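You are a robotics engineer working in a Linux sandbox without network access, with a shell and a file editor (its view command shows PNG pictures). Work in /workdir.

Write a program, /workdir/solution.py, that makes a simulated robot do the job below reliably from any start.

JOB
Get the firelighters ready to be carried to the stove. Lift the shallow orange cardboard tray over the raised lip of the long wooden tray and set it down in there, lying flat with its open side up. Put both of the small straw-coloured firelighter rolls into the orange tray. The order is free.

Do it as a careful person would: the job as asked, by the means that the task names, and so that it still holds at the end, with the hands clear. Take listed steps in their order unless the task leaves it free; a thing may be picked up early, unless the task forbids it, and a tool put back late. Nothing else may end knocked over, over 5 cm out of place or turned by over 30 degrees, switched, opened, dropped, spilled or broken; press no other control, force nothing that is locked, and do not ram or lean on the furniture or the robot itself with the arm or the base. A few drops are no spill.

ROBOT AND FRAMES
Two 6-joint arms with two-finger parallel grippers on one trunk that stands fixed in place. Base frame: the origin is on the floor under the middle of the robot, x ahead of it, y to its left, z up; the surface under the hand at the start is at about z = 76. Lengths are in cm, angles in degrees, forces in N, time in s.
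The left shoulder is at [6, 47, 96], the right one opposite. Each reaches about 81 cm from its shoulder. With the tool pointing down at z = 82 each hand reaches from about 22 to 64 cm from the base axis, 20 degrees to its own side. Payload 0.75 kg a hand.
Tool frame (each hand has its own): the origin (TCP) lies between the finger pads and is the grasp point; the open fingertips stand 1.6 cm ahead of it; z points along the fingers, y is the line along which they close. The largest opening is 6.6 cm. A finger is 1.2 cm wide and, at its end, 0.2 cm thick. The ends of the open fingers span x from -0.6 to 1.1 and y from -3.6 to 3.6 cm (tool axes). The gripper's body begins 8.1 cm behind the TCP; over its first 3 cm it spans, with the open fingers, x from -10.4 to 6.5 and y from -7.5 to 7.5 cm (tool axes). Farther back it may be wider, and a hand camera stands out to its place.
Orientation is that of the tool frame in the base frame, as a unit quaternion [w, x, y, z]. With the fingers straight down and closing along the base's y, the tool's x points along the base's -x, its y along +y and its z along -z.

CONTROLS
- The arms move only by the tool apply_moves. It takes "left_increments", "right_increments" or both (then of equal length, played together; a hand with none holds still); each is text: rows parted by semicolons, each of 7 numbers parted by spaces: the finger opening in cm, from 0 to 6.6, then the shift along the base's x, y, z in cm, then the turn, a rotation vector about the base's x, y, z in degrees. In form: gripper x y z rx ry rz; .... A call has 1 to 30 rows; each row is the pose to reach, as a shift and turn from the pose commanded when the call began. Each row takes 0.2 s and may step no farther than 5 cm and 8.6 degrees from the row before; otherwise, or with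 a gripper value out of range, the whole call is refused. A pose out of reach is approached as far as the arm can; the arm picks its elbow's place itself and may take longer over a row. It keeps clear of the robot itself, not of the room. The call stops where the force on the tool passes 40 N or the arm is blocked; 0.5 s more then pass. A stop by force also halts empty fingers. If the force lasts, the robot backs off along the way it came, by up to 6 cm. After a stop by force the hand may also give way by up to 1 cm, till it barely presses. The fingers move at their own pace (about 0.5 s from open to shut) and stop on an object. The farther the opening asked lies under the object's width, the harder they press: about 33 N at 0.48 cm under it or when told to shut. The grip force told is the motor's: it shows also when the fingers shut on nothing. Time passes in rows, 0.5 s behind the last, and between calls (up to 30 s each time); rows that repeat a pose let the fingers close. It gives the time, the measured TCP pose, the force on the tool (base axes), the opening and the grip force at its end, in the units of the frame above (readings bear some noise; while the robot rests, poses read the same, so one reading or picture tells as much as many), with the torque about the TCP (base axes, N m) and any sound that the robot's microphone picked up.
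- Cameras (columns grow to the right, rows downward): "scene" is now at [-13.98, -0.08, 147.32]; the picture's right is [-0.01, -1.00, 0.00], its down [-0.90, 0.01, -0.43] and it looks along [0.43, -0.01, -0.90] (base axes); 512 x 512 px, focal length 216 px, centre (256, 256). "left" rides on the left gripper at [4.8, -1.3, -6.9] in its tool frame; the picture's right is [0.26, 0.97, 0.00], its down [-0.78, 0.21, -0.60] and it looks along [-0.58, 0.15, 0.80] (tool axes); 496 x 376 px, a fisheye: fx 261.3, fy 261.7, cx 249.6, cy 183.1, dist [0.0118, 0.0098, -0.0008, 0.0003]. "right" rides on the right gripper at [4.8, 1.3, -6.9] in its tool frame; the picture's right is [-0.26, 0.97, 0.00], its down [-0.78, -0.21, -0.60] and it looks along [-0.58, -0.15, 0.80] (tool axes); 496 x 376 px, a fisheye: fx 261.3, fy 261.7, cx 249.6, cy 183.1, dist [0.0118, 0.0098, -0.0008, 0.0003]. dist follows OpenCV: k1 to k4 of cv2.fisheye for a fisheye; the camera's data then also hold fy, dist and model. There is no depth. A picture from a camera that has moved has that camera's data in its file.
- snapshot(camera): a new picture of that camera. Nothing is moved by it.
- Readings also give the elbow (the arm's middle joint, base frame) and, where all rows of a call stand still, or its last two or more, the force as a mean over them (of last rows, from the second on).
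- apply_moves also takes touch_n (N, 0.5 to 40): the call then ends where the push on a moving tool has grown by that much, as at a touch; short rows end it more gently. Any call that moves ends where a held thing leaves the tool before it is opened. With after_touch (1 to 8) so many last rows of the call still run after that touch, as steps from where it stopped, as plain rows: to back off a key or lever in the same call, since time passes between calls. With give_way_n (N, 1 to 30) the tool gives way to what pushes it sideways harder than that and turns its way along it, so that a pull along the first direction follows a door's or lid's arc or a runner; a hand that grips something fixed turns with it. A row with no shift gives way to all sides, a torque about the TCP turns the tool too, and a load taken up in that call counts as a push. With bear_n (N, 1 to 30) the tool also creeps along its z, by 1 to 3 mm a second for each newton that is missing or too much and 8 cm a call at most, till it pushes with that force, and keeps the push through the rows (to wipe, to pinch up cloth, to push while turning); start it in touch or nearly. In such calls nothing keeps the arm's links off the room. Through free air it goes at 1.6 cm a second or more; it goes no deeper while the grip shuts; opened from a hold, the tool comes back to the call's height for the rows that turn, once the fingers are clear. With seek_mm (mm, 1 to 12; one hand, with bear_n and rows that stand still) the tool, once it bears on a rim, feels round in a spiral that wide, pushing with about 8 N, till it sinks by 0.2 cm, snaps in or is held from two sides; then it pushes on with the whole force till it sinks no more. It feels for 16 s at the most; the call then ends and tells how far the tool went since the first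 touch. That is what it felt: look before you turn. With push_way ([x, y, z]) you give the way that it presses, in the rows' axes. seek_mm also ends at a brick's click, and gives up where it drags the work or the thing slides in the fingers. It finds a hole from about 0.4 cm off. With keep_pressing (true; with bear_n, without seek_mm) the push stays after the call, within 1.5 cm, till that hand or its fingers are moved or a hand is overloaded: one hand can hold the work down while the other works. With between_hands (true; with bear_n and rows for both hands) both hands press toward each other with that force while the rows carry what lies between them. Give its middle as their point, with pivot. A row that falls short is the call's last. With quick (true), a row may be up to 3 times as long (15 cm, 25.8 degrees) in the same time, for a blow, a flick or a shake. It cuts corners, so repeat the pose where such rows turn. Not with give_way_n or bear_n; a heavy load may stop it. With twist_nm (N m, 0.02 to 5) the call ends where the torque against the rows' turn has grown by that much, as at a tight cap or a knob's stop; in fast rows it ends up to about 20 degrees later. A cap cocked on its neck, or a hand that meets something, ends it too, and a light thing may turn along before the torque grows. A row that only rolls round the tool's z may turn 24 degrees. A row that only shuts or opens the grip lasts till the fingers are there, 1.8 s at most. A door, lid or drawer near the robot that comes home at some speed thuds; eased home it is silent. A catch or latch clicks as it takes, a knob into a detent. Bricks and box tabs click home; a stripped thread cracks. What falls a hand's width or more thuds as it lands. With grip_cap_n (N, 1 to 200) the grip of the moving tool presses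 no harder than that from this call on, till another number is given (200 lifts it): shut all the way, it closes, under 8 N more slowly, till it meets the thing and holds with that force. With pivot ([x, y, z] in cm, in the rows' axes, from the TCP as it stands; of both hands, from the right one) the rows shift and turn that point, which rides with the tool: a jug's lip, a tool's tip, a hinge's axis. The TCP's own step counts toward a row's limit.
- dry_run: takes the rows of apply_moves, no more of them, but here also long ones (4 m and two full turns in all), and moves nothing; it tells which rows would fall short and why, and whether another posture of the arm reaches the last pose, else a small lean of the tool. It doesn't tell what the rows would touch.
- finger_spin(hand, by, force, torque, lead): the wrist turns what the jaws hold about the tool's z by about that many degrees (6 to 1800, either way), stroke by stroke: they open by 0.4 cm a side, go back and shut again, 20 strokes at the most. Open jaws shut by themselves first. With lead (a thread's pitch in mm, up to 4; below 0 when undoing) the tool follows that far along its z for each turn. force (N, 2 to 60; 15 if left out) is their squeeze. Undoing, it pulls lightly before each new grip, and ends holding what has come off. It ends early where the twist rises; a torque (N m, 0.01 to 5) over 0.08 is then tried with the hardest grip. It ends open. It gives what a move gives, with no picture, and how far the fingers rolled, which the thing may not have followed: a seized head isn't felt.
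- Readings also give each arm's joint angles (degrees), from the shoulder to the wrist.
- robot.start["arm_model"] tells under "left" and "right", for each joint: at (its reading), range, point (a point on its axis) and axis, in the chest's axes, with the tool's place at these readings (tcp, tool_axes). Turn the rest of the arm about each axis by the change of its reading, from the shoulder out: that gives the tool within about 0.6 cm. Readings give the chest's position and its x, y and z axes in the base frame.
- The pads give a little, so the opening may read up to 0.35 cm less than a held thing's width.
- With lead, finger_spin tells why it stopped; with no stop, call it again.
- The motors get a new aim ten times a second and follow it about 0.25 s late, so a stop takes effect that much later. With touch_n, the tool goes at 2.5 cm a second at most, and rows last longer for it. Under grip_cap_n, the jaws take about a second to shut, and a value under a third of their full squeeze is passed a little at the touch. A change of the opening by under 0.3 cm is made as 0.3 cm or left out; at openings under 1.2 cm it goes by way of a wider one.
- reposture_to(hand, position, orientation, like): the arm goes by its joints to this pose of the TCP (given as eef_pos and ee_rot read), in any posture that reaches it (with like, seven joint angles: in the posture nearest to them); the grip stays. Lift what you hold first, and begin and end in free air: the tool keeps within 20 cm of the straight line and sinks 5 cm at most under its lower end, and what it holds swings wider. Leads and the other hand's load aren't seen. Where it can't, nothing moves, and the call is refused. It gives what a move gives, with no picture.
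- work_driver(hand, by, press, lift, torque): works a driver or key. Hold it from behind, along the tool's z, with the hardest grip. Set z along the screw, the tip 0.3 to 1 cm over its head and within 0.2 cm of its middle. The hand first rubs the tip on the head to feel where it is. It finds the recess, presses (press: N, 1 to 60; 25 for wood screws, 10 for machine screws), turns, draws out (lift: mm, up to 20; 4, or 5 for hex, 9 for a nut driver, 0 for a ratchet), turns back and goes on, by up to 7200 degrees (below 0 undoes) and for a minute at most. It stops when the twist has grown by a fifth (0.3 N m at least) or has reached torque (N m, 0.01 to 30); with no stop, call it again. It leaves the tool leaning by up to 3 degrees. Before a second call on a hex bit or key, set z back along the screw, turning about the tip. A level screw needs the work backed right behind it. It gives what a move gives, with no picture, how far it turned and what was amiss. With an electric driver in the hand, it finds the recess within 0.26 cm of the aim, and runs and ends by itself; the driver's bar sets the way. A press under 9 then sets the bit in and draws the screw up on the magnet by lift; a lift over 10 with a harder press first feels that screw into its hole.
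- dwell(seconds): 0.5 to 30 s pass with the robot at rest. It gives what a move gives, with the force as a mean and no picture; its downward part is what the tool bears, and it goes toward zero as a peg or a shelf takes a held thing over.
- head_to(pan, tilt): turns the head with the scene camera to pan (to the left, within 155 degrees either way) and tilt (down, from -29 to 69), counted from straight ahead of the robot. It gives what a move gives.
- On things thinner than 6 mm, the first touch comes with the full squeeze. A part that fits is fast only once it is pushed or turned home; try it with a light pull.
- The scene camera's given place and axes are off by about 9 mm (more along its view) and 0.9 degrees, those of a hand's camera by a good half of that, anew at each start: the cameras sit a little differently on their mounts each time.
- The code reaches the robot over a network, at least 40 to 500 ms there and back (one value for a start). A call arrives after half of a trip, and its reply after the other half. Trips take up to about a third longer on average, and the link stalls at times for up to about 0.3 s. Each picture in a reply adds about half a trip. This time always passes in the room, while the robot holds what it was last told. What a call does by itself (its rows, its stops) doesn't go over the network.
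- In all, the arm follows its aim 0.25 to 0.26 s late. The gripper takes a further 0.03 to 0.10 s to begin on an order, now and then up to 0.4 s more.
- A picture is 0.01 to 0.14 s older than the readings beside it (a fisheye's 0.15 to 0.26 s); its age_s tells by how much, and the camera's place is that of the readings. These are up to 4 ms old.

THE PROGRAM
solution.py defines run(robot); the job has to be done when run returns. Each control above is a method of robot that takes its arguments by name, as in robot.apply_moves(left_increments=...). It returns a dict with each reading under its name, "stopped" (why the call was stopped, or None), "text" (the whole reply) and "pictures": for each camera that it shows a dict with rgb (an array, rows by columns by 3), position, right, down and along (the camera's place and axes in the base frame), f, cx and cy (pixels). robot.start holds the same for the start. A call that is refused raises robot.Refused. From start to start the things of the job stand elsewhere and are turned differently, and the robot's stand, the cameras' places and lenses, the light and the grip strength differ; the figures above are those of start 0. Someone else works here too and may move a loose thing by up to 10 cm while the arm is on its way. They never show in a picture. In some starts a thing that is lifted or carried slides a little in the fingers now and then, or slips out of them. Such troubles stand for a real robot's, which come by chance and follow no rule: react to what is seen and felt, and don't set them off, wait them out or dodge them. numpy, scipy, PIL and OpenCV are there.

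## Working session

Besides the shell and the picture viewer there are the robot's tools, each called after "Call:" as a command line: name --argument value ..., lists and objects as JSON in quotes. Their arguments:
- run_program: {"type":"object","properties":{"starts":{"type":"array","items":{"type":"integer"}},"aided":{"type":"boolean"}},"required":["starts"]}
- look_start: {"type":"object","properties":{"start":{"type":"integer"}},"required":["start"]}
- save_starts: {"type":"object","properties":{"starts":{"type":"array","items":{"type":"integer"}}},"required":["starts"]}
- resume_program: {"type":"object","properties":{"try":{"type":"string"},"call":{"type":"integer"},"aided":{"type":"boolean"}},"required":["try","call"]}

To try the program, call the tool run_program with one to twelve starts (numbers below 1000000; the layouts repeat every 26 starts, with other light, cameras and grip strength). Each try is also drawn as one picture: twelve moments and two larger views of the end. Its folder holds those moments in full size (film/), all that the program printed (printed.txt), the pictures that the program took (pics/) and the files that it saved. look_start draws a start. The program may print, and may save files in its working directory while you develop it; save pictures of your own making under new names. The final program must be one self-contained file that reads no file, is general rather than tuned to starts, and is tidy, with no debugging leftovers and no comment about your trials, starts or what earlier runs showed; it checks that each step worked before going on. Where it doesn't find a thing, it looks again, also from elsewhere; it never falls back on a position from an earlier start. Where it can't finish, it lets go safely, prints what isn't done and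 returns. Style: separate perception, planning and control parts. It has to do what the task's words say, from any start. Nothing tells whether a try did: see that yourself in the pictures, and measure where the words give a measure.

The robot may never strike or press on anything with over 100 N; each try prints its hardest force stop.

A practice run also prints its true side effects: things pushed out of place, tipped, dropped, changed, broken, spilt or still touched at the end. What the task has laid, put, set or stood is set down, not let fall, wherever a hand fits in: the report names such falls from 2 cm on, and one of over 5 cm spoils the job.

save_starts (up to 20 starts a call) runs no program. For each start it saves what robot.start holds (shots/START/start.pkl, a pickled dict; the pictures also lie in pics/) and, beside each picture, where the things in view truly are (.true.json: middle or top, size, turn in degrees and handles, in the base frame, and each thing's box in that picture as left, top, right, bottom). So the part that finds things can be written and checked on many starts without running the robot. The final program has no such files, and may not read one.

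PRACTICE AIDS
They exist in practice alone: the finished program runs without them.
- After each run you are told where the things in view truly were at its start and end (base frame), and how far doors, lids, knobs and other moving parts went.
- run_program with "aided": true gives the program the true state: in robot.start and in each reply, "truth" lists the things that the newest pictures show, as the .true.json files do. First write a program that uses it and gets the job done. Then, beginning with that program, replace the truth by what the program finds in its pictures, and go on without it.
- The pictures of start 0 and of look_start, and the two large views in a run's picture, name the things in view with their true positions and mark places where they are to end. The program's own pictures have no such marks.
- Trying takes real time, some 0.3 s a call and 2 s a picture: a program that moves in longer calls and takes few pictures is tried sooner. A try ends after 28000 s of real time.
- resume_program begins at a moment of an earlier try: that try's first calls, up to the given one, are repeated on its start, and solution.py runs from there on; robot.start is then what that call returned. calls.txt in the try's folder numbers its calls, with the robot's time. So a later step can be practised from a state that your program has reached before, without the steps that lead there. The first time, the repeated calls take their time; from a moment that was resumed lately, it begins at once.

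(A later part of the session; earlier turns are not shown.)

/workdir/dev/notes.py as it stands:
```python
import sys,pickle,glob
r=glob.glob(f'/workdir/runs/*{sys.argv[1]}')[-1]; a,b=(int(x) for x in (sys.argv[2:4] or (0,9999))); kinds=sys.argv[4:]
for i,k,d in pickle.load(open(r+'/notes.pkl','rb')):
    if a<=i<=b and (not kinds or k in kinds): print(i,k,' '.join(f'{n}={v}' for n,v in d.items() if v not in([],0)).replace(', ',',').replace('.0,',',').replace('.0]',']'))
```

```bash
cd /workdir && cat src/3_planning.py
```

```text
# ======================================================================================
# Planning
# ======================================================================================

HOVER = 10.0                              # the hand comes to and leaves a place this high above it
MIN_CLEARANCE = 0.35
AMPLE_CLEARANCE = 2.0
LEAST_SPARE = 1.3                         # the arm stays this short of its full stretch
RELAY_COST = 2.0


def lean_and_heading(tools):
    """Split tool orientations into a lean from the vertical (rotation vector) and a heading about it."""
    along, across = tools[..., :3, 2], tools[..., :3, 0]
    axis = np.cross(-UP, along)
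    angle = np.degrees(np.arctan2(norm(axis), -along[..., 2]))
    lean = axis * (angle / np.maximum(norm(axis), 1e-9))[..., None]
    upright = across - (along - UP) * (-across[..., 2] / (1 - along[..., 2]))[..., None]
    return lean, np.degrees(np.arctan2(-upright[..., 1], -upright[..., 0]))


class Reach:
    """Which tool poses an arm can take, and the ways between them."""

    def __init__(self, model, chest):
        joints = np.array(model["point"])
        self.shoulder = joints[1] + chest
        self.span = norm(joints[3] - joints[1]) + norm(joints[5] - joints[3])
        self.hand_length = norm(np.array(model["tcp"]) - joints[5])

    def to_wrist(self, tools):
        return tools[..., :3, 3] - self.hand_length * tools[..., :3, 2] - self.shoulder

    def bearing(self, tools):
        wrist = self.to_wrist(tools)
        return np.degrees(np.arctan2(wrist[..., 1], wrist[..., 0]))

    def spare(self, tools):
        """How much farther the arm could stretch."""
        return self.span - norm(self.to_wrist(tools))

    def eased(self, tools):
        """These poses, leaned about the TCP toward the shoulder where the arm would have to stretch fully."""
        axis = np.cross(self.to_wrist(tools), UP)
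        angle = np.degrees(np.clip(LEAST_SPARE - self.spare(tools), 0, 5.0) / (0.85 * self.hand_length))
        places = tools[..., :3, 3]
        return pose(places, axis * (angle / norm(axis))[..., None]) @ shifted(tools, -places)

    def cost(self, tools):
        """How awkward it is to work at these poses; infinite where the arm cannot."""
        lean, heading = lean_and_heading(tools)
        twist = np.abs(wrapped(heading - self.bearing(tools)))
        wrist = self.to_wrist(shifted(tools, HOVER * UP))
        spare = self.span - norm(wrist)
        inward = -np.sum(tools[..., :3, 2] * wrist, -1) / norm(wrist)
        cost = (np.maximum(7.0 - spare, 0) / 4) ** 2 + (norm(lean) / 25) ** 2 + 0.5 * (twist / 150) ** 4
        return np.where((spare > LEAST_SPARE) & (twist < 155) & (norm(lean) < 42) & (inward < 0.55), cost, np.inf)

    def way(self, start, end, shares):
        """Poses along the straight way; the hand turns the way round that the wrist allows."""
        ends = np.array([start, end])
        lean, heading = lean_and_heading(ends)
        heading = self.bearing(ends) + wrapped(heading - self.bearing(ends))
        mix = np.column_stack([1 - shares, shares])
        return pose(mix @ ends[:, :3, 3], mix @ lean) @ pose(turn=(mix @ heading)[:, None] * UP) @ POINTING_DOWN


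@dataclass
class Options:
    """Poses to choose from, with what speaks against each."""
    poses: np.ndarray
    costs: np.ndarray

    def __getitem__(self, which):
        return Options(self.poses[which], self.costs[which])

    def feasible(self):
        return self[np.isfinite(self.costs)]


def wall_grasps():
    """Pinches on the carton's walls, in the carton's frame. The hand may lean along the wall."""
    poses, costs = [], []
    for wall, flip, place, lean in product(range(4), (0, 180), (-1, -0.5, 0, 0.5, 1), range(-35, 36, 7)):
        half_length, half_depth = CARTON.half[:2] if wall % 2 == 0 else CARTON.half[1::-1]
        along = place * (half_length - 2.6)
        height = CARTON.floor_z + 0.45 + 0.6 * abs(np.sin(np.radians(lean)))
        poses.append(pose(turn=90 * wall * UP) @ pose((along, half_depth - CARTON.wall / 2, height), (0, lean, 0))
                     @ pose(turn=flip * UP) @ POINTING_DOWN @ pose(-FINGERTIP))
        costs.append((along / 4) ** 2)
    return Options(np.array(poses), np.array(costs))


def roll_grasps():
    """Grasps across a roll, in the roll's frame."""
    poses, costs = [], []
    for flip, along, pitch, bank in product((0, 180), (-1, 0, 1), range(-35, 36, 7), range(-18, 19, 9)):
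        height = -ROLL.half[2] + 0.45 + 0.6 * abs(np.sin(np.radians(pitch))) + 2.0 * abs(np.sin(np.radians(bank)))
        poses.append(pose((0, 0, height), (bank, 0, 0)) @ pose((along, 0, 0), (0, pitch, 0))
                     @ pose(turn=flip * UP) @ POINTING_DOWN @ pose(-FINGERTIP))
        costs.append(0.3 * along ** 2 + (bank / 18) ** 2)
    return Options(np.array(poses), np.array(costs))


@dataclass(frozen=True)
class Handling:
    """How a kind of thing is gripped."""
    grasps: Options
    openings: tuple     # on the way down, the preferred one first
    release: float      # opening for letting go
    squeeze: float      # N
    held: tuple         # range of the opening while the thing is in the fingers
    skew: float         # how far the hand may be turned off the planned grasp or place
    leeway: float       # how far the thing may be set down off its place


HANDLING = {
    CARTON: Handling(wall_grasps(), openings=(3.8, 2.4), release=1.8, squeeze=14.0, held=(SHUT, 1.0),
                     skew=5.0, leeway=0.8),
    ROLL: Handling(roll_grasps(), openings=(5.6, 4.2), release=3.6, squeeze=10.0, held=(1.5, 3.8),
                   skew=11.0, leeway=0.55),
}


def places_within(shape, container, last):
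    """Poses for a thing on the floor of its container. Only the last roll may lie lengthwise: it leaves no room."""
    z = container.shape.floor_z + shape.half[2]
    if shape is CARTON:
        spots = [(x, y, yaw, (x / 6) ** 2)
                 for x, y, yaw in product((-5, -2.5, 0, 2.5, 5), (-0.8, 0, 0.8), (0, 180))]
    else:
        spots = [(end * x, 0, yaw, 0.005 * abs(wrapped(2 * yaw - 180)) + 2.0 * max(2.9 - x, 0))
                 for end, x, yaw in product((-1, 1), (2.2, 2.9, 3.4), (60, 90, 120, 240, 270, 300))]
        if last:
            spots += [(end * 2.7, y, yaw, 2.0) for end, y, yaw in product((-1, 1), (-1.2, 0, 1.2), (0, 180))]
    x, y, yaw, costs = np.array(spots, float).T
    return Options(container.pose @ level_poses(x, y, z, yaw), costs)


@dataclass
class Transfer:
    """One pick and place."""
    hand: str
    thing: Thing
    grasp: np.ndarray       # the tool in the thing's frame
    opening: float
    place: np.ndarray       # where the thing is to lie
    container: Thing        # None for a place on the table
    cost: float


class Planner:
    """Chooses hands, grasps and places in the scene's frame; the arms' readings lie off it by the offset."""

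    def __init__(self, reaches, offset, scene, failed_grasps):
        self.reaches, self.offset, self.scene, self.failed_grasps = reaches, offset, scene, failed_grasps
        self.deck = Thing(DECK.shape, shifted(DECK.pose, -offset))

    def reach_cost(self, hand, tools):
        return self.reaches[hand].cost(shifted(tools, self.offset))

    def clearance(self, points, without=None):
        """Least distance from each set of points (..., n, 3) to the room and the things in it."""
        distances = [thing.distance(points) for thing in [self.deck, *self.scene.things] if thing is not without]
        return np.min(distances + [self.scene.ground.distance(points)], axis=(0, -1))

    @staticmethod
    def crowding(clearance):
        return np.where(clearance > MIN_CLEARANCE, np.maximum(AMPLE_CLEARANCE - clearance, 0) ** 2, np.inf)

    def tool_costs(self, hand, tools, opening, without=None):
        costs = self.reach_cost(hand, tools)
        flat_costs, flat_tools, body = costs.reshape(-1), tools.reshape(-1, 4, 4), gripper_points(opening)
        reachable = np.flatnonzero(np.isfinite(flat_costs))
        for part in np.array_split(reachable, 1 + len(reachable) // 500):
            flat_costs[part] += self.crowding(self.clearance(transform(flat_tools[part], body), without))
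        return flat_costs.reshape(costs.shape)

    def pick_costs(self, hand, thing):
        """The cost of each grasp on a thing, and the opening to come down with."""
        handling = HANDLING[thing.shape]
        tools = thing.pose @ handling.grasps.poses
        passed = None if thing.shape.wall else thing
        costs = np.array([self.tool_costs(hand, tools, opening, passed) + 0.8 * rank
                          for rank, opening in enumerate(handling.openings)])
        for failed in self.failed_grasps:
            costs += 1.5 * (norm(tools[:, :3, 3] - failed[:3, 3]) < 2.5) * (tools[:, :3, 0] @ failed[:3, 0] > 0.8)
        return handling.grasps.costs + costs.min(0), np.array(handling.openings)[costs.argmin(0)]

    def roomy(self, thing, places):
        """The places where the thing itself fits, the tight ones at a higher cost."""
        outline = transform(places.poses, underside(thing.shape))
        weight = 1.0 if thing.shape is CARTON else 0.5
        return Options(places.poses, places.costs + weight * self.crowding(self.clearance(outline, thing))).feasible()

    def put_costs(self, hand, thing, grasps, places):
        """Costs (place, grasp) of setting a thing down."""
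        tools = places.poses[:, None] @ grasps[None]
        return places.costs[:, None] + self.tool_costs(hand, tools, HANDLING[thing.shape].release, thing)

    def best_transfer(self, hand, thing, places, container):
        costs, openings = self.pick_costs(hand, thing)
        usable = np.argsort(costs)[:min(120, np.isfinite(costs).sum())]
        if not len(usable) or not len(places.costs):
            return None
        grasps = HANDLING[thing.shape].grasps.poses[usable]
        total = costs[usable] + self.put_costs(hand, thing, grasps, places)
        place, grasp = np.unravel_index(total.argmin(), total.shape)
        if np.isinf(total[place, grasp]):
            return None
        return Transfer(hand, thing, grasps[grasp], openings[usable[grasp]], places.poses[place], container,
                        total[place, grasp])

    def container_places(self, thing, container):
        return self.roomy(thing, places_within(thing.shape, container, len(self.scene.packed) == ROLL_COUNT - 1))

    def table_places(self, thing):
        """Free places on the table between the arms."""
        x, y, yaw = np.meshgrid(np.arange(22, 56, 1.5), np.arange(-18, 18.1, 1.5), np.arange(0, 180, 22.5))
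        poses = level_poses(x.ravel(), y.ravel(), TABLE_Z + thing.shape.half[2], yaw.ravel())
        room = self.scene.ground.room(transform(poses, underside(thing.shape))).min(-1)
        in_tray = self.scene.tray.surrounds(poses[:, :3, 3])
        costs = np.where((room > 1.0) & ~in_tray, (np.maximum(4.0 - room, 0) / 2) ** 2, np.inf)
        return self.roomy(thing, Options(poses, costs).feasible())

    def relay(self, first, second, thing, places):
        """The first hand sets the thing down where the second can take it on to one of the places."""
        handling = HANDLING[thing.shape]
        onward = handling.grasps.costs + self.put_costs(second, thing, handling.grasps.poses, places).min(0)
        grasps = Options(handling.grasps.poses, onward).feasible()
        stops = self.table_places(thing)
        if not len(grasps.costs) or not len(stops.costs):
            return None
        grasps = grasps[np.argsort(grasps.costs)[:60]]
        tools = stops.poses[:, None] @ grasps.poses[None]
        way = 0.02 * norm(stops.poses[:, :3, 3] - thing.centre)
        first_reach = self.reach_cost(first, stops.poses[:, None] @ handling.grasps.poses[None, ::7]).min(1)
        rough = stops.costs + way + first_reach + (grasps.costs + self.reach_cost(second, tools)).min(1)
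        short_list = np.argsort(rough)[:120]
        pick = (grasps.costs + self.tool_costs(second, tools[short_list], handling.openings[0], thing)).min(1)
        stops = Options(stops.poses[short_list], (stops.costs + way)[short_list] + pick + RELAY_COST).feasible()
        stops = stops[np.argsort(stops.costs)[:60]]
        both_ways = Options(np.concatenate([stops.poses, stops.poses @ pose(turn=180 * UP)]), np.tile(stops.costs, 2))
        return self.best_transfer(first, thing, both_ways, None)

    def toward(self, thing, container):
        """The best next transfer on the way of a thing into its container."""
        places = self.container_places(thing, container)
        if not len(places.costs):
            return None
        direct = cheapest(self.best_transfer(hand, thing, places, container) for hand in self.reaches)
        if direct and direct.cost < 2 * RELAY_COST:
            return direct
        near, far = sorted(self.reaches, key=lambda hand: norm(container.centre - self.reaches[hand].shoulder))
        return cheapest([direct, self.relay(far, near, thing, places)])

    def next_transfer(self):
        """The carton goes first, unless rolls have to be cleared out of its way."""
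        scene = self.scene
        transfer = None if scene.carton_seated else self.toward(scene.carton, scene.tray)
        if transfer is None and scene.carton.tilt < LEVEL:
            transfer = cheapest(self.toward(roll, scene.carton) for roll in scene.loose)
        return transfer

    def holds_good(self, transfer):
        """Whether the transfer still has room and reach, now that the thing has been seen from close by."""
        thing = transfer.thing
        tools = np.array([thing.pose, transfer.place]) @ transfer.grasp
        body = transform(tools[0], gripper_points(transfer.opening))
        reach_costs = self.reach_cost(transfer.hand, shifted(tools, -0.5 * HOVER * UP))
        return self.clearance(body, None if thing.shape.wall else thing) > 0.05 and np.isfinite(reach_costs).all()

    def other_place(self, transfer):
        """The best place for what the hand holds, now that the scene has changed; None if there is none."""
        thing = transfer.thing
        if transfer.container:
            places = self.container_places(thing, transfer.container)
        else:
            places = self.table_places(thing)
            places.costs += 0.2 * norm(places.poses[:, :3, :] - transfer.place[:3, :]).sum(-1)
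        costs = self.put_costs(transfer.hand, thing, transfer.grasp[None], places)[:, 0]
        return places.poses[costs.argmin()] if np.isfinite(costs).any() else None

    def carrying_height(self, transfer, tool, load):
        """The lowest height of the tool at which it and its load, in the tool's frame, pass over everything."""
        body = np.concatenate([gripper_points(HANDLING[transfer.thing.shape].release),
                               transform(load, underside(transfer.thing.shape))])
        target = transfer.place @ transfer.grasp
        way = self.reaches[transfer.hand].way(*shifted([tool, target], self.offset), np.linspace(0, 1, 25))
        way = shifted(way, -self.offset - way[:, 2:3, 3] * UP)
        swept = transform(way, body).reshape(-1, 3)
        heights = RIM_Z + 1.7 - swept[:, 2].min() + np.arange(0, 9, 2)
        clearances = np.array([self.clearance(swept + height * UP, transfer.thing) for height in heights])
        return heights[np.argmax(np.minimum(clearances, 1.5))]

    def viewpoint(self, thing, height, tools):
        """The hand and the pose from which to look down on a thing, given where the tools are now."""
        headings, leans = np.meshgrid(np.arange(0, 360, 15), (0, 10, 20, 30))
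        choices = []
        for hand, tool in tools.items():
            axis = np.cross(thing.centre - self.reaches[hand].shoulder, UP)
            poses = (pose(thing.centre, leans.reshape(-1, 1) * axis / norm(axis)) @ pose(turn=headings.reshape(-1, 1) * UP)
                     @ POINTING_DOWN @ pose(-height / np.cos(np.radians(leans.reshape(-1, 1))) * UP))
            costs = (self.reach_cost(hand, shifted(poses, -HOVER * UP)) + (poses[:, :3, 0] @ thing.pose[:3, 0]) ** 2
                     + self.crowding(self.clearance(transform(poses, gripper_points(WIDE_OPEN))))
                     + 0.03 * norm(poses[:, :3, 3] - tool[:3, 3]) + 0.3 * norm(poses[:, :3, 0] - tool[:3, 0]))
            choices.append((costs.min(), hand, poses[costs.argmin()]))
        cost, hand, tool = min(choices, key=lambda choice: choice[0])
        return (hand, tool) if np.isfinite(cost) else None


def cheapest(transfers):
    return min(filter(None, transfers), key=lambda transfer: transfer.cost, default=None)
```

```bash
cd /workdir && cat src/5_job.py; cat dev/build.py
```

```text
# ======================================================================================
# Control: the job
# ======================================================================================

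MAX_ROUNDS = 22
HEAD_POSES = ((0, 55), (0, 66), (18, 50), (-18, 50))
CLEAR_Z = 89.0                  # at this height the hand is clear of the things of the job
FIRST_LOOK, LAST_LOOK = 9.0, 3.3    # heights over a grasp or a place from which the hand checks its aim
INSPECT_LOOK, SEARCH_LOOK = 12.5, 17.5    # heights over the carton, and over unknown ground
MISHAPS = (Setback, ValueError, IndexError)    # the last two come from pictures that fit nothing
MAX_OFFSET, MAX_DRIFT = 5.5, 2.8    # between the head camera and the arms; its change from one look to the next


def parking_pose(hand):
    """Beside the table's middle, out of the head camera's way."""
    return pose((24.0, 38.0 if hand == "left" else -38.0, 103.0)) @ POINTING_DOWN


def miss(tool, target, along, across, skew):
    """How far the tool is beside its target or turned off it, as a share of what is allowed."""
    error = difference(tool, target)
    x, y, _ = (error[:3] * (1, 1, 0)) @ tool[:3, :3]
    return max(abs(x) / along, abs(y) / across, abs(error[5]) / skew)


class Job:
    def __init__(self, robot):
        self.link = Link(robot)
        self.arms = {hand: Arm(self.link, hand) for hand in HANDS}
        self.cameras = Cameras(self.link)
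        self.scene = Scene()
        self.failed_grasps = []
        self.registered = False     # whether the link's offset has been measured
        self.head_pose = None
        self.searches = 0

    @property
    def planner(self):
        return Planner({hand: arm.reach for hand, arm in self.arms.items()}, self.link.offset, self.scene, self.failed_grasps)

    def run(self):
        """Tells what is left undone."""
        for _ in range(MAX_ROUNDS):
            try:
                self.withdraw()
                if not self.survey():
                    return ["the wooden tray and the orange tray were not both found"]
                if self.scene.disturbed and self.scene.carton_at_tray:
                    self.inspect()
                elif not self.scene.left_to_do:
                    return []
                elif transfer := self.planner.next_transfer():
                    self.move(transfer)
                elif not self.search():
                    break
            except MISHAPS as mishap:
                print(f"Looking again: {mishap}")
        return self.scene.left_to_do or ["the result could not be checked"]

    def withdraw(self, but=None):
        """Open the hands and take them out of the way."""
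        for arm in self.arms.values():
            if arm is not but and norm(arm.reading[:3, 3] - parking_pose(arm.hand)[:3, 3]) > 4.0:
                arm.rise(CLEAR_Z)
                arm.opening = WIDE_OPEN
                arm.follow([parking_pose(arm.hand)], TRAVEL_STEP)

    # ---- looking ----

    def survey(self):
        """Look over the table, from other head poses if something is missing."""
        for head_pose in HEAD_POSES:
            if head_pose != self.head_pose:
                self.link.call("head_to", pan=head_pose[0], tilt=head_pose[1])
                self.head_pose = head_pose
            found = self.scene.survey(self.cameras.head_view())
            note('survey', self)
            if found and len(self.scene.packed + self.scene.loose) >= ROLL_COUNT - self.scene.disturbed:
                return True
        return found

    def register(self, expected, seen, drift=MAX_DRIFT):
        """Take the step from where a thing was expected to where the hand finds it into the offset.

        Tells whether that step was small enough; if not, the thing has been moved.
        """
        step = (seen.centre - expected.centre) * (1, 1, 0)
        if norm(self.link.offset + step) > MAX_OFFSET or self.registered and norm(step) > drift:
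            self.registered = False
            return False
        self.link.offset = self.link.offset + step
        self.registered = True
        seen.pose = shifted(seen.pose, -step)
        return True

    def sight_carton(self, view, held_roll=None):
        """Measure the carton with a hand camera. Tells whether it is where it was expected."""
        scene = self.scene
        seen = (carton_under_roll(view, scene.carton, scene.tray, held_roll) if held_roll
                else carton_in_sight(view, scene.carton, scene.tray))
        note('carton', self, seen)
        if seen is None:
            scene.carton.measured = False
            return False
        flat = lying(CARTON, *seen.centre[:2], seen.yaw, scene.tray)
        if seen.tilt < LEVEL and seen.centre[2] < flat.centre[2] + 2.0:
            seen = flat
        was_flat = scene.carton.tilt < LEVEL and not scene.perched
        in_place = seen is not flat and was_flat or self.register(scene.carton, seen)
        scene.move_carton(replace(seen, measured=True))
        return in_place

    def sight_roll(self, view, roll):
        """Measure a roll with a hand camera. Tells whether it is where it was expected."""
        rolls = [seen for seen in rolls_in_sight(view, roll.centre)
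                 if all(norm(seen.centre - packed.centre) > 1.5 for packed in self.scene.packed)]
        seen = min(rolls, key=lambda seen: norm(seen.centre - roll.centre), default=None)
        note('roll', self, seen, roll)
        if seen is not None:
            seen = seen.facing_like(roll)
            turned = roll.measured and abs(wrapped(seen.yaw - roll.yaw)) > 30
            if not turned and self.register(roll, seen):
                roll.pose, roll.measured = seen.pose, True
                return True
        self.scene.doubted.append(roll.centre)
        roll.measured = False
        return False

    def look_at(self, thing, height):
        """Bring a hand camera over a thing; gives its view, or None if no hand gets there."""
        choice = self.planner.viewpoint(thing, height, {hand: arm.pose for hand, arm in self.arms.items()})
        if choice is None:
            return None
        arm, tool = self.arms[choice[0]], choice[1]
        self.withdraw(but=arm)
        arm.rise(tool[2, 3] - 1.0)
        arm.opening = WIDE_OPEN
        arm.go(tool)
        return self.cameras.hand_view(arm)

    def inspect(self):
        """See from close by how the carton lies and which rolls are in it."""
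        scene = self.scene
        view = self.look_at(scene.carton, INSPECT_LOOK)
        offset = self.link.offset
        if view is None or not self.sight_carton(view):
            raise Setback("the orange tray is not where it was expected")
        view.eye = view.eye + offset - self.link.offset
        if scene.carton.tilt < LEVEL:
            scene.sort_rolls(view)
        scene.disturbed = False
        note('inspect', self)

    def search(self):
        """Look with the hand cameras where the head camera cannot see. Tells whether that was worth trying."""
        scene = self.scene
        self.searches += 1
        if self.searches > 3:
            return False
        scene.loose = []
        spots = [roll.centre for roll in scene.maybe]
        spots += [scene.tray.centre + side * scene.tray.pose[:3, 0] for side in (-8, 8)]
        spots += [np.array([x, y]) for x, y in product((26, 42), (16, 0, -16))]
        self.inspect()
        for x, y, *_ in spots:
            if len(scene.packed + scene.loose) >= ROLL_COUNT:
                break
            spot = lying(ROLL, x, y, 90, scene.tray)
            if view := self.look_at(spot, SEARCH_LOOK):
                seen = rolls_in_sight(view, spot.centre)
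                scene.set_loose(scene.loose + [roll for roll in seen if not scene.carton.surrounds(roll.centre, 1.0)])
        return True

    # ---- handling ----

    def move(self, transfer):
        """Pick a thing up and set it down at its place, or else back where it was."""
        arm, thing = self.arms[transfer.hand], transfer.thing
        note('plan', self, transfer)
        try:
            self.come_over(arm, transfer)
        except Setback:
            self.failed_grasps.append(thing.pose @ transfer.grasp)
            raise
        origin = thing.pose
        try:
            self.grasp(arm, transfer)
            self.bring(arm, transfer)
        except MISHAPS:
            self.put_back(arm, replace(transfer, place=origin))
            raise
        finally:
            arm.grip(max(arm.opening, HANDLING[thing.shape].release))
            self.scene.disturbed, thing.measured = True, False
        if thing is self.scene.carton:
            self.scene.move_carton(Thing(CARTON, transfer.place))
        else:
            self.scene.loose.remove(thing)
        if transfer.container:
            self.inspect()

    def put_back(self, arm, transfer):
        """Set down what the hand may still hold, so that it does not fall when the fingers open."""
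        for _ in range(3):
            with suppress(*MISHAPS):
                if self.holds(arm, transfer.thing):
                    self.carry(arm, transfer)
                    self.lower(arm, transfer)
                return

    def come_over(self, arm, transfer):
        """Bring the fingers just over the grasp, correcting by sight."""
        thing = transfer.thing

        def over(height):
            return shifted(thing.pose @ transfer.grasp, height * UP)

        def sight():
            view = self.cameras.hand_view(arm)
            if not (self.sight_carton(view) if thing.shape is CARTON else self.sight_roll(view, thing)):
                raise Setback(f"the {thing.shape.name} is not where it was expected")

        arm.opening = WIDE_OPEN
        toward_camera = pose((1.5, 0, 0))
        arm.come_down(over(FIRST_LOOK) @ toward_camera, TRAVEL_STEP)
        sight()
        if not self.planner.holds_good(transfer):
            raise Setback(f"the {thing.shape.name} needs another grasp")
        arm.opening = transfer.opening
        for _ in range(4):
            arm.come_down(over(LAST_LOOK))
            sight()
            note('aim', self, difference(arm.pose, over(LAST_LOOK)))
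            off = miss(arm.pose, over(LAST_LOOK), 0.9, 0.13 * transfer.opening, HANDLING[thing.shape].skew)
            if off < 1.0:
                return
        if off > 2.0:
            raise Setback(f"the hand does not get over the {thing.shape.name}")

    def holds(self, arm, thing):
        least, most = HANDLING[thing.shape].held
        return arm.opening == 0 and least < arm.gap < most

    def grasp(self, arm, transfer):
        thing, handling = transfer.thing, HANDLING[transfer.thing.shape]
        target = thing.pose @ transfer.grasp
        short = arm.settle(target)
        note('settled', self, short)
        if short < 0.7:
            arm.grip(0, grip_cap_n=handling.squeeze)
            if arm.gap > handling.held[1]:    # the fingertips drag on the ground
                arm.rise(arm.height + 0.4)
                arm.grip(0)
        if not self.holds(arm, thing):
            self.failed_grasps.append(target)
            raise Setback(f"the fingers did not get the {thing.shape.name}")
        transfer.grasp = np.linalg.inv(thing.pose) @ shifted(target, (arm.height - target[2, 3]) * UP)

    def load(self, arm, transfer, view=None):
        """Where the held thing is now. Puts the transfer's grasp right if it has slid in the fingers."""
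        shape, tool = transfer.thing.shape, arm.pose
        if not self.holds(arm, transfer.thing):
            raise Setback(f"the {shape.name} has slipped out of the fingers")
        load = Thing(shape, tool @ np.linalg.inv(transfer.grasp))
        if view is None:
            return load
        if shape is ROLL:
            load = slid_roll(view, load, tool)
            transfer.grasp = np.linalg.inv(load.pose) @ tool
        elif seen := held_carton(view, load, tool):
            load = seen
            pinch = transform(tool, FINGERTIP[None] - 0.6 * UP)[0]
            transfer.grasp = np.linalg.inv(load.levelled(pinch)) @ tool
        note('load', self, load, transfer)
        return load

    def carry(self, arm, transfer):
        """Lift the load over everything in its way and take it over its place."""
        load = self.load(arm, transfer)
        for _ in range(3):
            height = self.planner.carrying_height(transfer, arm.pose, np.linalg.inv(arm.pose) @ load.pose)
            if arm.height > height - 0.4:
                break
            arm.rise(height)
            load = self.load(arm, transfer, self.cameras.hand_view(arm) if load.shape is CARTON else None)
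        target = transfer.place @ transfer.grasp
        arm.go(shifted(target, (max(arm.command[2, 3] + arm.trail[2], height) - target[2, 3]) * UP), CARRY_STEP)

    def sight_place(self, arm, transfer):
        """Measure the load against its container. Gives the load, or None if the container has been moved."""
        scene, container = self.scene, transfer.container
        view = self.cameras.hand_view(arm)
        load = self.load(arm, transfer, view)
        within = np.linalg.inv(container.pose) @ transfer.place if container else None
        if container is scene.carton:
            if not self.sight_carton(view, load):
                scene.follow_tray(self.cameras.head_view())
                return None
        else:
            head_view = self.cameras.head_view()
            if scene.follow_tray(head_view):
                return None
            seen = carried_carton(head_view, load) if container else None
            note('carried', self, seen, load)
            if seen:
                self.register(seen, load, drift=np.inf)
        if container:
            transfer.place = container.pose @ within
        return load

    def line_up(self, arm, transfer):
        """Bring the load just over its place, correcting by sight. Tells whether that place is still there."""
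        handling = HANDLING[transfer.thing.shape]
        for look in range(5):
            load = self.sight_place(arm, transfer)
            if load is None:
                return False
            target = transfer.place @ transfer.grasp
            note('over', self, difference(arm.pose, target))
            off = miss(arm.pose, target, handling.leeway, handling.leeway, handling.skew)
            if look and off < 1.0 or look == 4:
                return off < 1.8
            height = target[2, 3] + LAST_LOOK
            if transfer.container is self.scene.tray:
                height = arm.height + RIM_Z + 1.0 - load.corners[:, 2].min()
            arm.come_down(shifted(target, (height - target[2, 3]) * UP))

    def lower(self, arm, transfer):
        """Lower the load onto its place. Tells how much higher than that it has come to rest."""
        short = arm.settle(shifted(transfer.place @ transfer.grasp, -0.2 * UP))
        note('lowered', self, short)
        return short

    def bring(self, arm, transfer):
        """Carry the load to its place till it rests there; the fingers stay shut."""
        for attempt in range(5):
            self.carry(arm, transfer)
            if not self.line_up(arm, transfer):
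                transfer.place = self.planner.other_place(transfer)
                if transfer.place is None:
                    break
            elif self.lower(arm, transfer) < 1.0 + 0.4 * attempt:
                if transfer.thing.shape is ROLL or not self.holds(arm, transfer.thing):
                    return
                if self.load(arm, transfer, self.cameras.hand_view(arm)).tilt < 1.5 * LEVEL:
                    return
        raise Setback(f"the {transfer.thing.shape.name} does not come to rest at its place")


def run(robot):
    job = Job(robot)
    undone = job.run()
    try:
        job.withdraw()
    except Setback as setback:
        undone.append(f"the hands are not clear: {setback}")
    print("Not done: " + "; ".join(undone) if undone else "Done: the orange tray lies in the wooden tray with both rolls in it.")
import sys,glob,re
s=''.join(open(f).read() for f in sorted(glob.glob('/workdir/src/[1-5]*.py')))
if sys.argv[1:]==['final']: s=''.join(l for l in s.splitlines(True) if not re.match(r"\s*(note\(|DBG)",l))
else: s+=open('/workdir/dev/logtail.py').read()
compile(s,'solution.py','exec'); open('/workdir/solution.py','w').write(s); print(len(s.splitlines()),'lines')
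```

```bash
cd /workdir && python dev/notes.py 015_start40 2>&1 | cut -c1-220 | head -90
```

```text
4 survey offset=[0,0] tray=([48.2,13.5,78.5],90,0) carton=([43.1,-16,77],85,0) loose=[([33.2,-11.2,77.2],135,0),([29.6,-0,77.2],90,0)] tsc=[0.88,0.88] cc=[2.7,13.1] spots=[(0.993,[33,-11]),(0.811,[30,-0]),(0.152,[69,25])
4 plan offset=[0,0] hand=right thing=orange tray at=([43.1,-16,77],85,0) to=([44.5,-7.5,77],0,0) into=None cost=5.5 opening=3.8
6 carton offset=[0,0] seen=([43.6,-15.9,76.3],86,4) was=([43.1,-16,77],85,0) fit=[1.6,1,4]
8 carton offset=[0.5,0.1] seen=([42.6,-15.6,76.1],87,3) was=([43.1,-16,77],86,0) fit=[1.7,1,3]
8 aim offset=[-0,0.5] v=[-0.4,0.5,0,-0.2,-0.2,0.4]
9 settled offset=[-0,0.5]
12 load offset=[-0,0.5] load=([42.5,-16.5,83.7],87,4) grasp=[0.3,-4.3,1.1] fit=[0.3,1,4]
14 load offset=[-0,0.5] load=([42.6,-16.5,84.4],87,3) grasp=[0.3,-4.3,1.1] fit=[0.3,1,3]
16 load offset=[-0,0.5] load=([43.9,-7.8,84.8],0,5) grasp=[0.8,-4.3,1.2] fit=[3.9,0.9,5]
17 carried offset=[-0,0.5] seen=None load=([43.9,-7.8,84.8],0,5)
17 over offset=[-0,0.5] v=[0.6,0.3,-8.2,0,-0,0.3]
19 load offset=[-0,0.5] load=([44,-7.5,80],-1,4) grasp=[1.2,-4.3,1.4] fit=[3.5,1,4]
20 carried offset=[-0,0.5] seen=None load=([44,-7.5,80],-1,4)
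20 over offset=[-0,0.5] v=[0.5,-0.1,-3.3,0,-0,0.5]
21 lowered offset=[-0,0.5] v=0.2
22 load offset=[-0,0.5] load=([44.1,-7.4,76.6],0,6) grasp=[1.4,-4.3,1.5] fit=[3.8,1,6]
26 survey offset=[-0,0.5] tray=([48.1,13.3,78.5],90,0) carton=([46,-7.3,77],-2,0) loose=[([33.2,-11.2,77.2],135,0),([29.6,-0,77.2],90,0)] tsc=[0.88,0.55] cc=[4.8,33.2] spots=[(0.883,[33,-11]),(0.781,[30,-0]),(0.158,[54,3
28 carton offset=[-0,0.5] seen=([46.4,-7.3,77],-1,3) was=([46,-7.3,77],-2,0) fit=[1.1,1,3]
28 inspect offset=[0.3,0.6] tray=([48.1,13.3,78.5],90,0) carton=([46,-7.3,77],-1,0) loose=[([33.2,-11.2,77.2],135,0),([29.6,-0,77.2],90,0)]
31 survey offset=[0.3,0.6] tray=([48.1,13.5,78.5],90,0) carton=([46,-7.3,77],-2,0) loose=[([33.2,-11.2,77.2],135,0),([29.6,0.4,77.2],90,0)] tsc=[0.88,0.55] cc=[4.8,32.5] spots=[(0.898,[33,-11]),(0.775,[30,0]),(0.219,[63,
31 plan offset=[0.3,0.6] hand=left thing=orange tray at=([46,-7.3,77],-2,0) to=([48.1,13.5,77.8],90,0) into=wooden tray cost=3.8 opening=3.8 lean=21
33 carton offset=[0.3,0.6] seen=([44.8,-7.3,76.8],-1,3) was=([46,-7.3,77],-2,0) fit=[1.3,1,3]
35 carton offset=[-0.9,0.6] seen=([46.6,-7.2,76.5],-1,3) was=([46,-7.3,77],-1,0) fit=[1.5,1,3]
35 aim offset=[-0.3,0.7] v=[0.7,0.2,0.3,-0.2,-0.4,0.2]
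37 carton offset=[-0.3,0.7] seen=([46,-7.3,76.7],-1,3) was=([46,-7.3,77],-1,0) fit=[1.3,1,3]
37 aim offset=[-0.3,0.7] v=[0.2,-0,0.1,-0.2,0,0.1]
38 settled offset=[-0.3,0.7] v=0.3
42 load offset=[-0.3,0.7] load=([45.6,-7,86.7],2,27) grasp=[-7,1.1,1.6] fit=[3.4,1,27]
44 load offset=[-0.3,0.7] load=([45.9,-7.3,91],2,25) grasp=[-7,1.2,1.4] fit=[3.8,1,25]
47 load offset=[-0.3,0.7] load=([47.8,13.3,94.8],92,6) grasp=[-7,1,1.3] fit=[5.4,1,6]
48 carried offset=[-0.3,0.7] seen=([46.6,12.1,94.8],90,7) load=([47.8,13.3,94.8],92,6) fit=[14.7,19]
48 over offset=[0.9,1.9] v=[1.3,1.3,-16.5,0,0,-2.2]
50 load offset=[0.9,1.9] load=([48.2,13.1,83.9],91,3) grasp=[-6.9,1.2,1.1] fit=[2.1,1,3]
51 carried offset=[0.9,1.9] seen=([48.3,13,83.9],92,4) load=([48.2,13.1,83.9],91,3) fit=[16,33.3]
51 over offset=[0.8,2] v=[-0.2,0.5,-6,0,0,-0.7]
52 lowered offset=[0.8,2] v=1.0
54 load offset=[0.8,2] load=([48.3,14,84.4],90,4) grasp=[-6.9,1.6,1] fit=[0.7,1,4]
56 load offset=[0.8,2] load=([48.6,14.1,85.9],89,4) grasp=[-6.9,2,0.8] fit=[3.1,1,4]
57 carried offset=[0.8,2] seen=([47.4,14.3,85.9],87,4) load=([48.6,14.1,85.9],89,4) fit=[14.7,16.2]
57 over offset=[2,1.8] v=[1.1,-1,-7.7,0,-0,1.2]
59 load offset=[2,1.8] load=([48.4,13.6,82.1],88,1) grasp=[-6.9,2.1,0.7] fit=[0.2,1,1]
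60 carried offset=[2,1.8] seen=([46.8,13.8,82.1],86,3) load=([48.4,13.6,82.1],88,1) fit=[18.3,16]
60 over offset=[3.6,1.6] v=[1.4,-0.4,-4.2,0,-0,2.4]
62 load offset=[3.6,1.6] load=([48.2,13.4,83.6],90,1) grasp=[-6.9,2.2,0.6] fit=[0.7,1,1]
63 carried offset=[3.6,1.6] seen=([49.2,13.4,83.6],89,2) load=([48.2,13.4,83.6],90,1) fit=[9.2,32.1]
63 over offset=[2.6,1.6] v=[-1.2,0.1,-5.6,0,-0,-0.4]
65 load offset=[2.6,1.6] load=([48.5,13.8,82],89,2) grasp=[-6.9,2.6,0.5] fit=[0.5,1,2]
66 carried offset=[2.6,1.6] seen=([48.5,13.5,82],90,2) load=([48.5,13.8,82],89,2) fit=[18.2,27.5]
66 over offset=[2.6,2] v=[-0.2,-0.2,-4.2,-0,-0,2.4]
67 lowered offset=[2.6,2] v=1.6
69 load offset=[2.6,2] load=([47.8,13.7,83.8],92,3) grasp=[-7,2.6,0.6] fit=[0.2,1,3]
71 load offset=[2.6,2] load=([47.7,13.3,86.5],91,1) grasp=[-6.9,2.3,0.5] fit=[0.4,1,1]
72 carried offset=[2.6,2] seen=([48.5,13.7,86.5],91,2) load=([47.7,13.3,86.5],91,1) fit=[8.6,16.4]
72 over offset=[1.8,1.6] v=[-0.4,-0.1,-8.7,0,0,-1.3]
74 load offset=[1.8,1.6] load=([48,13.3,82.4],91,1) grasp=[-6.9,2.4,0.5] fit=[0.1,1,1]
75 carried offset=[1.8,1.6] seen=([46.6,13.4,82.4],88,2) load=([48,13.3,82.4],91,1) fit=[20.8,18.3]
75 over offset=[3.1,1.5] v=[1.3,-0.1,-4.6,0,0,-0.6]
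77 load offset=[3.1,1.5] load=([48.1,13.3,83.2],90,1) grasp=[-6.9,2.4,0.5] fit=[0.1,1,1]
78 carried offset=[3.1,1.5] seen=([48,12.7,83.2],89,2) load=([48.1,13.3,83.2],90,1) fit=[23.3,28.7]
78 over offset=[3.2,2] v=[0.2,0.6,-5.4,-0,-0,1.2]
79 lowered offset=[3.2,2] v=1.5
80 load offset=[3.2,2] load=([48,12.9,79.1],91,1) grasp=[-6.9,2.4,0.5] fit=[0.1,1,1]
84 carton offset=[3.2,2] seen=([46.4,13.1,77.9],-89,3) was=([48,13.3,77.8],-89,0) fit=[1.4,1,3]
84 inspect offset=[1.7,1.8] tray=([48,13.3,78.5],91,0) carton=([48,13.3,77.8],-89,0) loose=[([33.2,-11.2,77.2],135,0),([29.6,0.4,77.2],90,0)]
88 survey offset=[1.7,1.8] tray=([48.3,13.3,78.5],90,0) carton=([50.5,14.8,77.8],-91,0) loose=[([33.2,-11.2,77.2],135,0),([29.6,-0,77.2],90,0)] tsc=[0.77,0.46] cc=[3.5,32.7] spots=[(0.864,[33,-11]),(0.793,[30,-0]),(0.16,
88 plan offset=[1.7,1.8] hand=left thing=firelighter roll at=([29.6,-0,77.2],90,0) to=([50.5,17.7,78.4],179,0) into=orange tray cost=1.2 opening=5.6 lean=7
90 roll offset=[1.7,1.8] seen=([27.5,-1.4,77.2],81,0) was=([29.6,-0,77.2],90,0) f=[([27.5,-1.4],[1,0.14,7.11,2.03,1,1,1])]
92 roll offset=[-0.4,0.4] seen=([29.9,-0.2,77.2],88,0) was=([29.6,-0,77.2],81,0) f=[([29.9,-0.2],[0.86,0.12,7.07,1.9,1,0.93,0.92])]
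92 aim offset=[-0.2,0.2] v=[0.4,-0.2,0,-0.1,0.2,7]
93 settled offset=[-0.2,0.2] v=0.2
97 load offset=[-0.2,0.2] load=([49.7,17.6,86.7],179,1) grasp=[-0.6,0,0.7] rise=0.17
97 carton offset=[-0.2,0.2] seen=([49.9,15.2,77.8],-89,0) was=([50.5,14.8,77.8],-91,0) fit=[0.8,1,0]
97 over offset=[-0.7,0.6] v=[0.2,0.6,-8.3,0,1.1,2.3]
99 load offset=[-0.7,0.6] load=([50.4,17.4,81.6],-179,1) grasp=[-0.6,0,0.7] rise=0.17
99 carton offset=[-0.7,0.6] seen=([50.6,14.9,77.8],-90,0) was=([50.5,14.8,77.8],-89,0) fit=[0.2,1,0]
99 over offset=[-0.5,0.7] v=[0.2,0.4,-3.3,0.4,1.1,-1.2]
100 lowered offset=[-0.5,0.7] v=0.1
104 carton offset=[-0.5,0.7] seen=([49.7,14.8,77.8],-89,2) was=([50.5,14.8,77.8],-90,0) fit=[0.5,1,2]
104 inspect offset=[-1.4,0.7] tray=([48.3,13.3,78.5],90,0) carton=([50.5,14.8,77.8],-89,0) packed=[([50.2,17.9,78.4],177,0)] loose=[([33.2,-11.2,77.2],135,0)] f=[([50.2,17.9],[1,0.33,6.95,2.17,1,1,1])]
107 survey offset=[-1.4,0.7] tray=([48.2,13.5,78.5],90,0) carton=([50.2,14.9,77.8],-89,0) packed=[([49.9,18,78.4],176,0)] loose=[([33.2,-11.2,77.2],135,0)] tsc=[0.78,0.48] cc=[7.8,17.6] spots=[(0.852,[33,-11]),(0.203,[54
107 plan offset=[-1.4,0.7] hand=left thing=firelighter roll at=([33.2,-11.2,77.2],135,0) to=([50.3,12,78.4],-179,0) into=orange tray cost=3.0 opening=5.6 lean=23
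109 roll offset=[-1.4,0.7] seen=([34.5,-11.2,77.2],134,0) was=([33.2,-11.2,77.2],135,0) f=[([34.5,-11.2],[0.55,0.11,6.43,2.06,1,1,0.55])]
111 roll offset=[-0.1,0.7] seen=([33.9,-10.8,77.2],139,0) was=([33.2,-11.2,77.2],134,0) f=[([33.9,-10.8],[1,0.17,6.93,2.01,1,1,1])]
111 aim offset=[0.6,1.1] v=[0.6,0.2,0.2,-0,0.2,5.7]
112 settled offset=[0.6,1.1]
117 load offset=[0.6,1.1] load=([49.7,12,85.2],-179,2) grasp=[1.1,-0.2,0.8] rise=0.13
117 carton offset=[0.6,1.1] seen=([48.8,15,77.5],-88,2) was=([50.2,14.9,77.8],-89,0) fit=[0.7,1,2]
117 over offset=[-0.8,1.1] v=[-0.8,0.1,-6.9,-1.7,-1.4,0.9]
119 load offset=[-0.8,1.1] load=([50.1,11.9,82],-178,1) grasp=[1,-0.2,0.8] rise=0.13
119 carton offset=[-0.8,1.1] seen=([50.6,15.2,77.4],-88,2) was=([50.2,14.9,77.8],-88,0) fit=[1,1,2]
```

```bash
cd /workdir && cat dev/logtail.py | head -90; cat dev/sub.py; python -c "import pyflakes" ; python -c "import pycodestyle"
```

```text
DBG = {}
_P = []
def note(kind, job, *a):
    import copy
    r = lambda v: np.round(np.asarray(v, float), 1).tolist()
    th = lambda t: None if t is None else (r(t.centre), round(t.yaw), round(t.tilt))
    s = job.scene; d = {'offset': r(job.link.offset[:2])}
    if kind in ('survey', 'inspect'):
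        d.update(tray=th(s.tray), carton=th(s.carton), packed=[th(x) for x in s.packed], loose=[th(x) for x in s.loose])
        if kind == 'survey': d.update(tsc=[float(x[0]) for x in DBG.get('tray', [])[:2]], cc=[float(x[0]) for x in DBG.get('carton', [])[:2]], spots=[(float(l), r(p)) for l, p in DBG.get('spots', [])])
        else: d.update(f=[(r(p), np.round(f, 2).tolist()) for p, f in DBG.pop('f', []) if f[0] > .1])
    elif kind == 'carton': d.update(seen=th(a[0]), was=th(s.carton), fit=r(DBG.pop('sight', [])))
    elif kind == 'roll': d.update(seen=th(a[0]), was=th(a[1]), f=[(r(p), np.round(f, 2).tolist()) for p, f in DBG.pop('f', []) if f[0] > .1])
    elif kind == 'plan':
        t = a[0]; tool = t.thing.pose @ t.grasp
        d.update(hand=t.hand, thing=t.thing.shape.name, at=th(t.thing), to=th(Thing(t.thing.shape, t.place)), into=t.container and t.container.shape.name, cost=round(float(t.cost), 1), opening=float(t.opening), lean=round(float(norm(lean_and_heading(tool)[0]))))
    elif kind == 'load': d.update(load=th(a[0]), grasp=r(a[1].grasp[:3, 3]), fit=r(DBG.pop('held', [])), rise=round(float(DBG.pop('rise', 0)), 2))
    elif kind == 'carried': d.update(seen=th(a[0]), load=th(a[1]), fit=r(DBG.pop('carried', [])))
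    else: d.update(v=r(a[0]))
    _P[0].notes.append((len(_P[0].log) - 1, kind, d))
class _Proxy:
    def __init__(s, robot):
        for h in HANDS:
            if h not in robot.start.setdefault('pictures', {}): robot.start['pictures'][h] = robot.snapshot(camera=h)['pictures'][h]
        s._r = robot; s.start = robot.start; s.Refused = robot.Refused; s.log = [('start', {}, s._pack(robot.start), '')]; s.notes = []
    def _pack(s, o):
        o = dict(o); o['pictures'] = {c: dict(p, rgb=cv2.imencode('.png', p['rgb'])[1]) for c, p in o.get('pictures', {}).items()}; return o
    def __getattr__(s, name):
        def f(**k):
            import sys
            o = getattr(s._r, name)(**k)
            fr = sys._getframe(); names = []
            while fr: names.append(fr.f_code.co_name); fr = fr.f_back
            tag = '/'.join([n for n in names[::-1] if n not in ('f', 'call', '<module>', 'run', '_run', 'follow', 'go', '_run_code', '_run_module_as_main', 'picture')][-5:])
            s.log.append((name, k, s._pack(o), tag))
            return o
        return f
_run = run
def run(robot):
    import pickle
    p = _Proxy(robot); _P[:] = [p]
    try: _run(p)
    finally: pickle.dump(p.log, open('log.pkl', 'wb')); pickle.dump(p.notes, open('notes.pkl', 'wb'))
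def sub(p,*pairs):
    p='/workdir/src/'+p; s=open(p).read()
    for a,b in pairs:
        assert s.count(a)==1,(p,a,s.count(a))
        s=s.replace(a,b)
    open(p,'w').write(s)Traceback (most recent call last):
  File "<string>", line 1, in <module>
    import pyflakes
ModuleNotFoundError: No module named 'pyflakes'
Traceback (most recent call last):
  File "<string>", line 1, in <module>
    import pycodestyle
ModuleNotFoundError: No module named 'pycodestyle'
```

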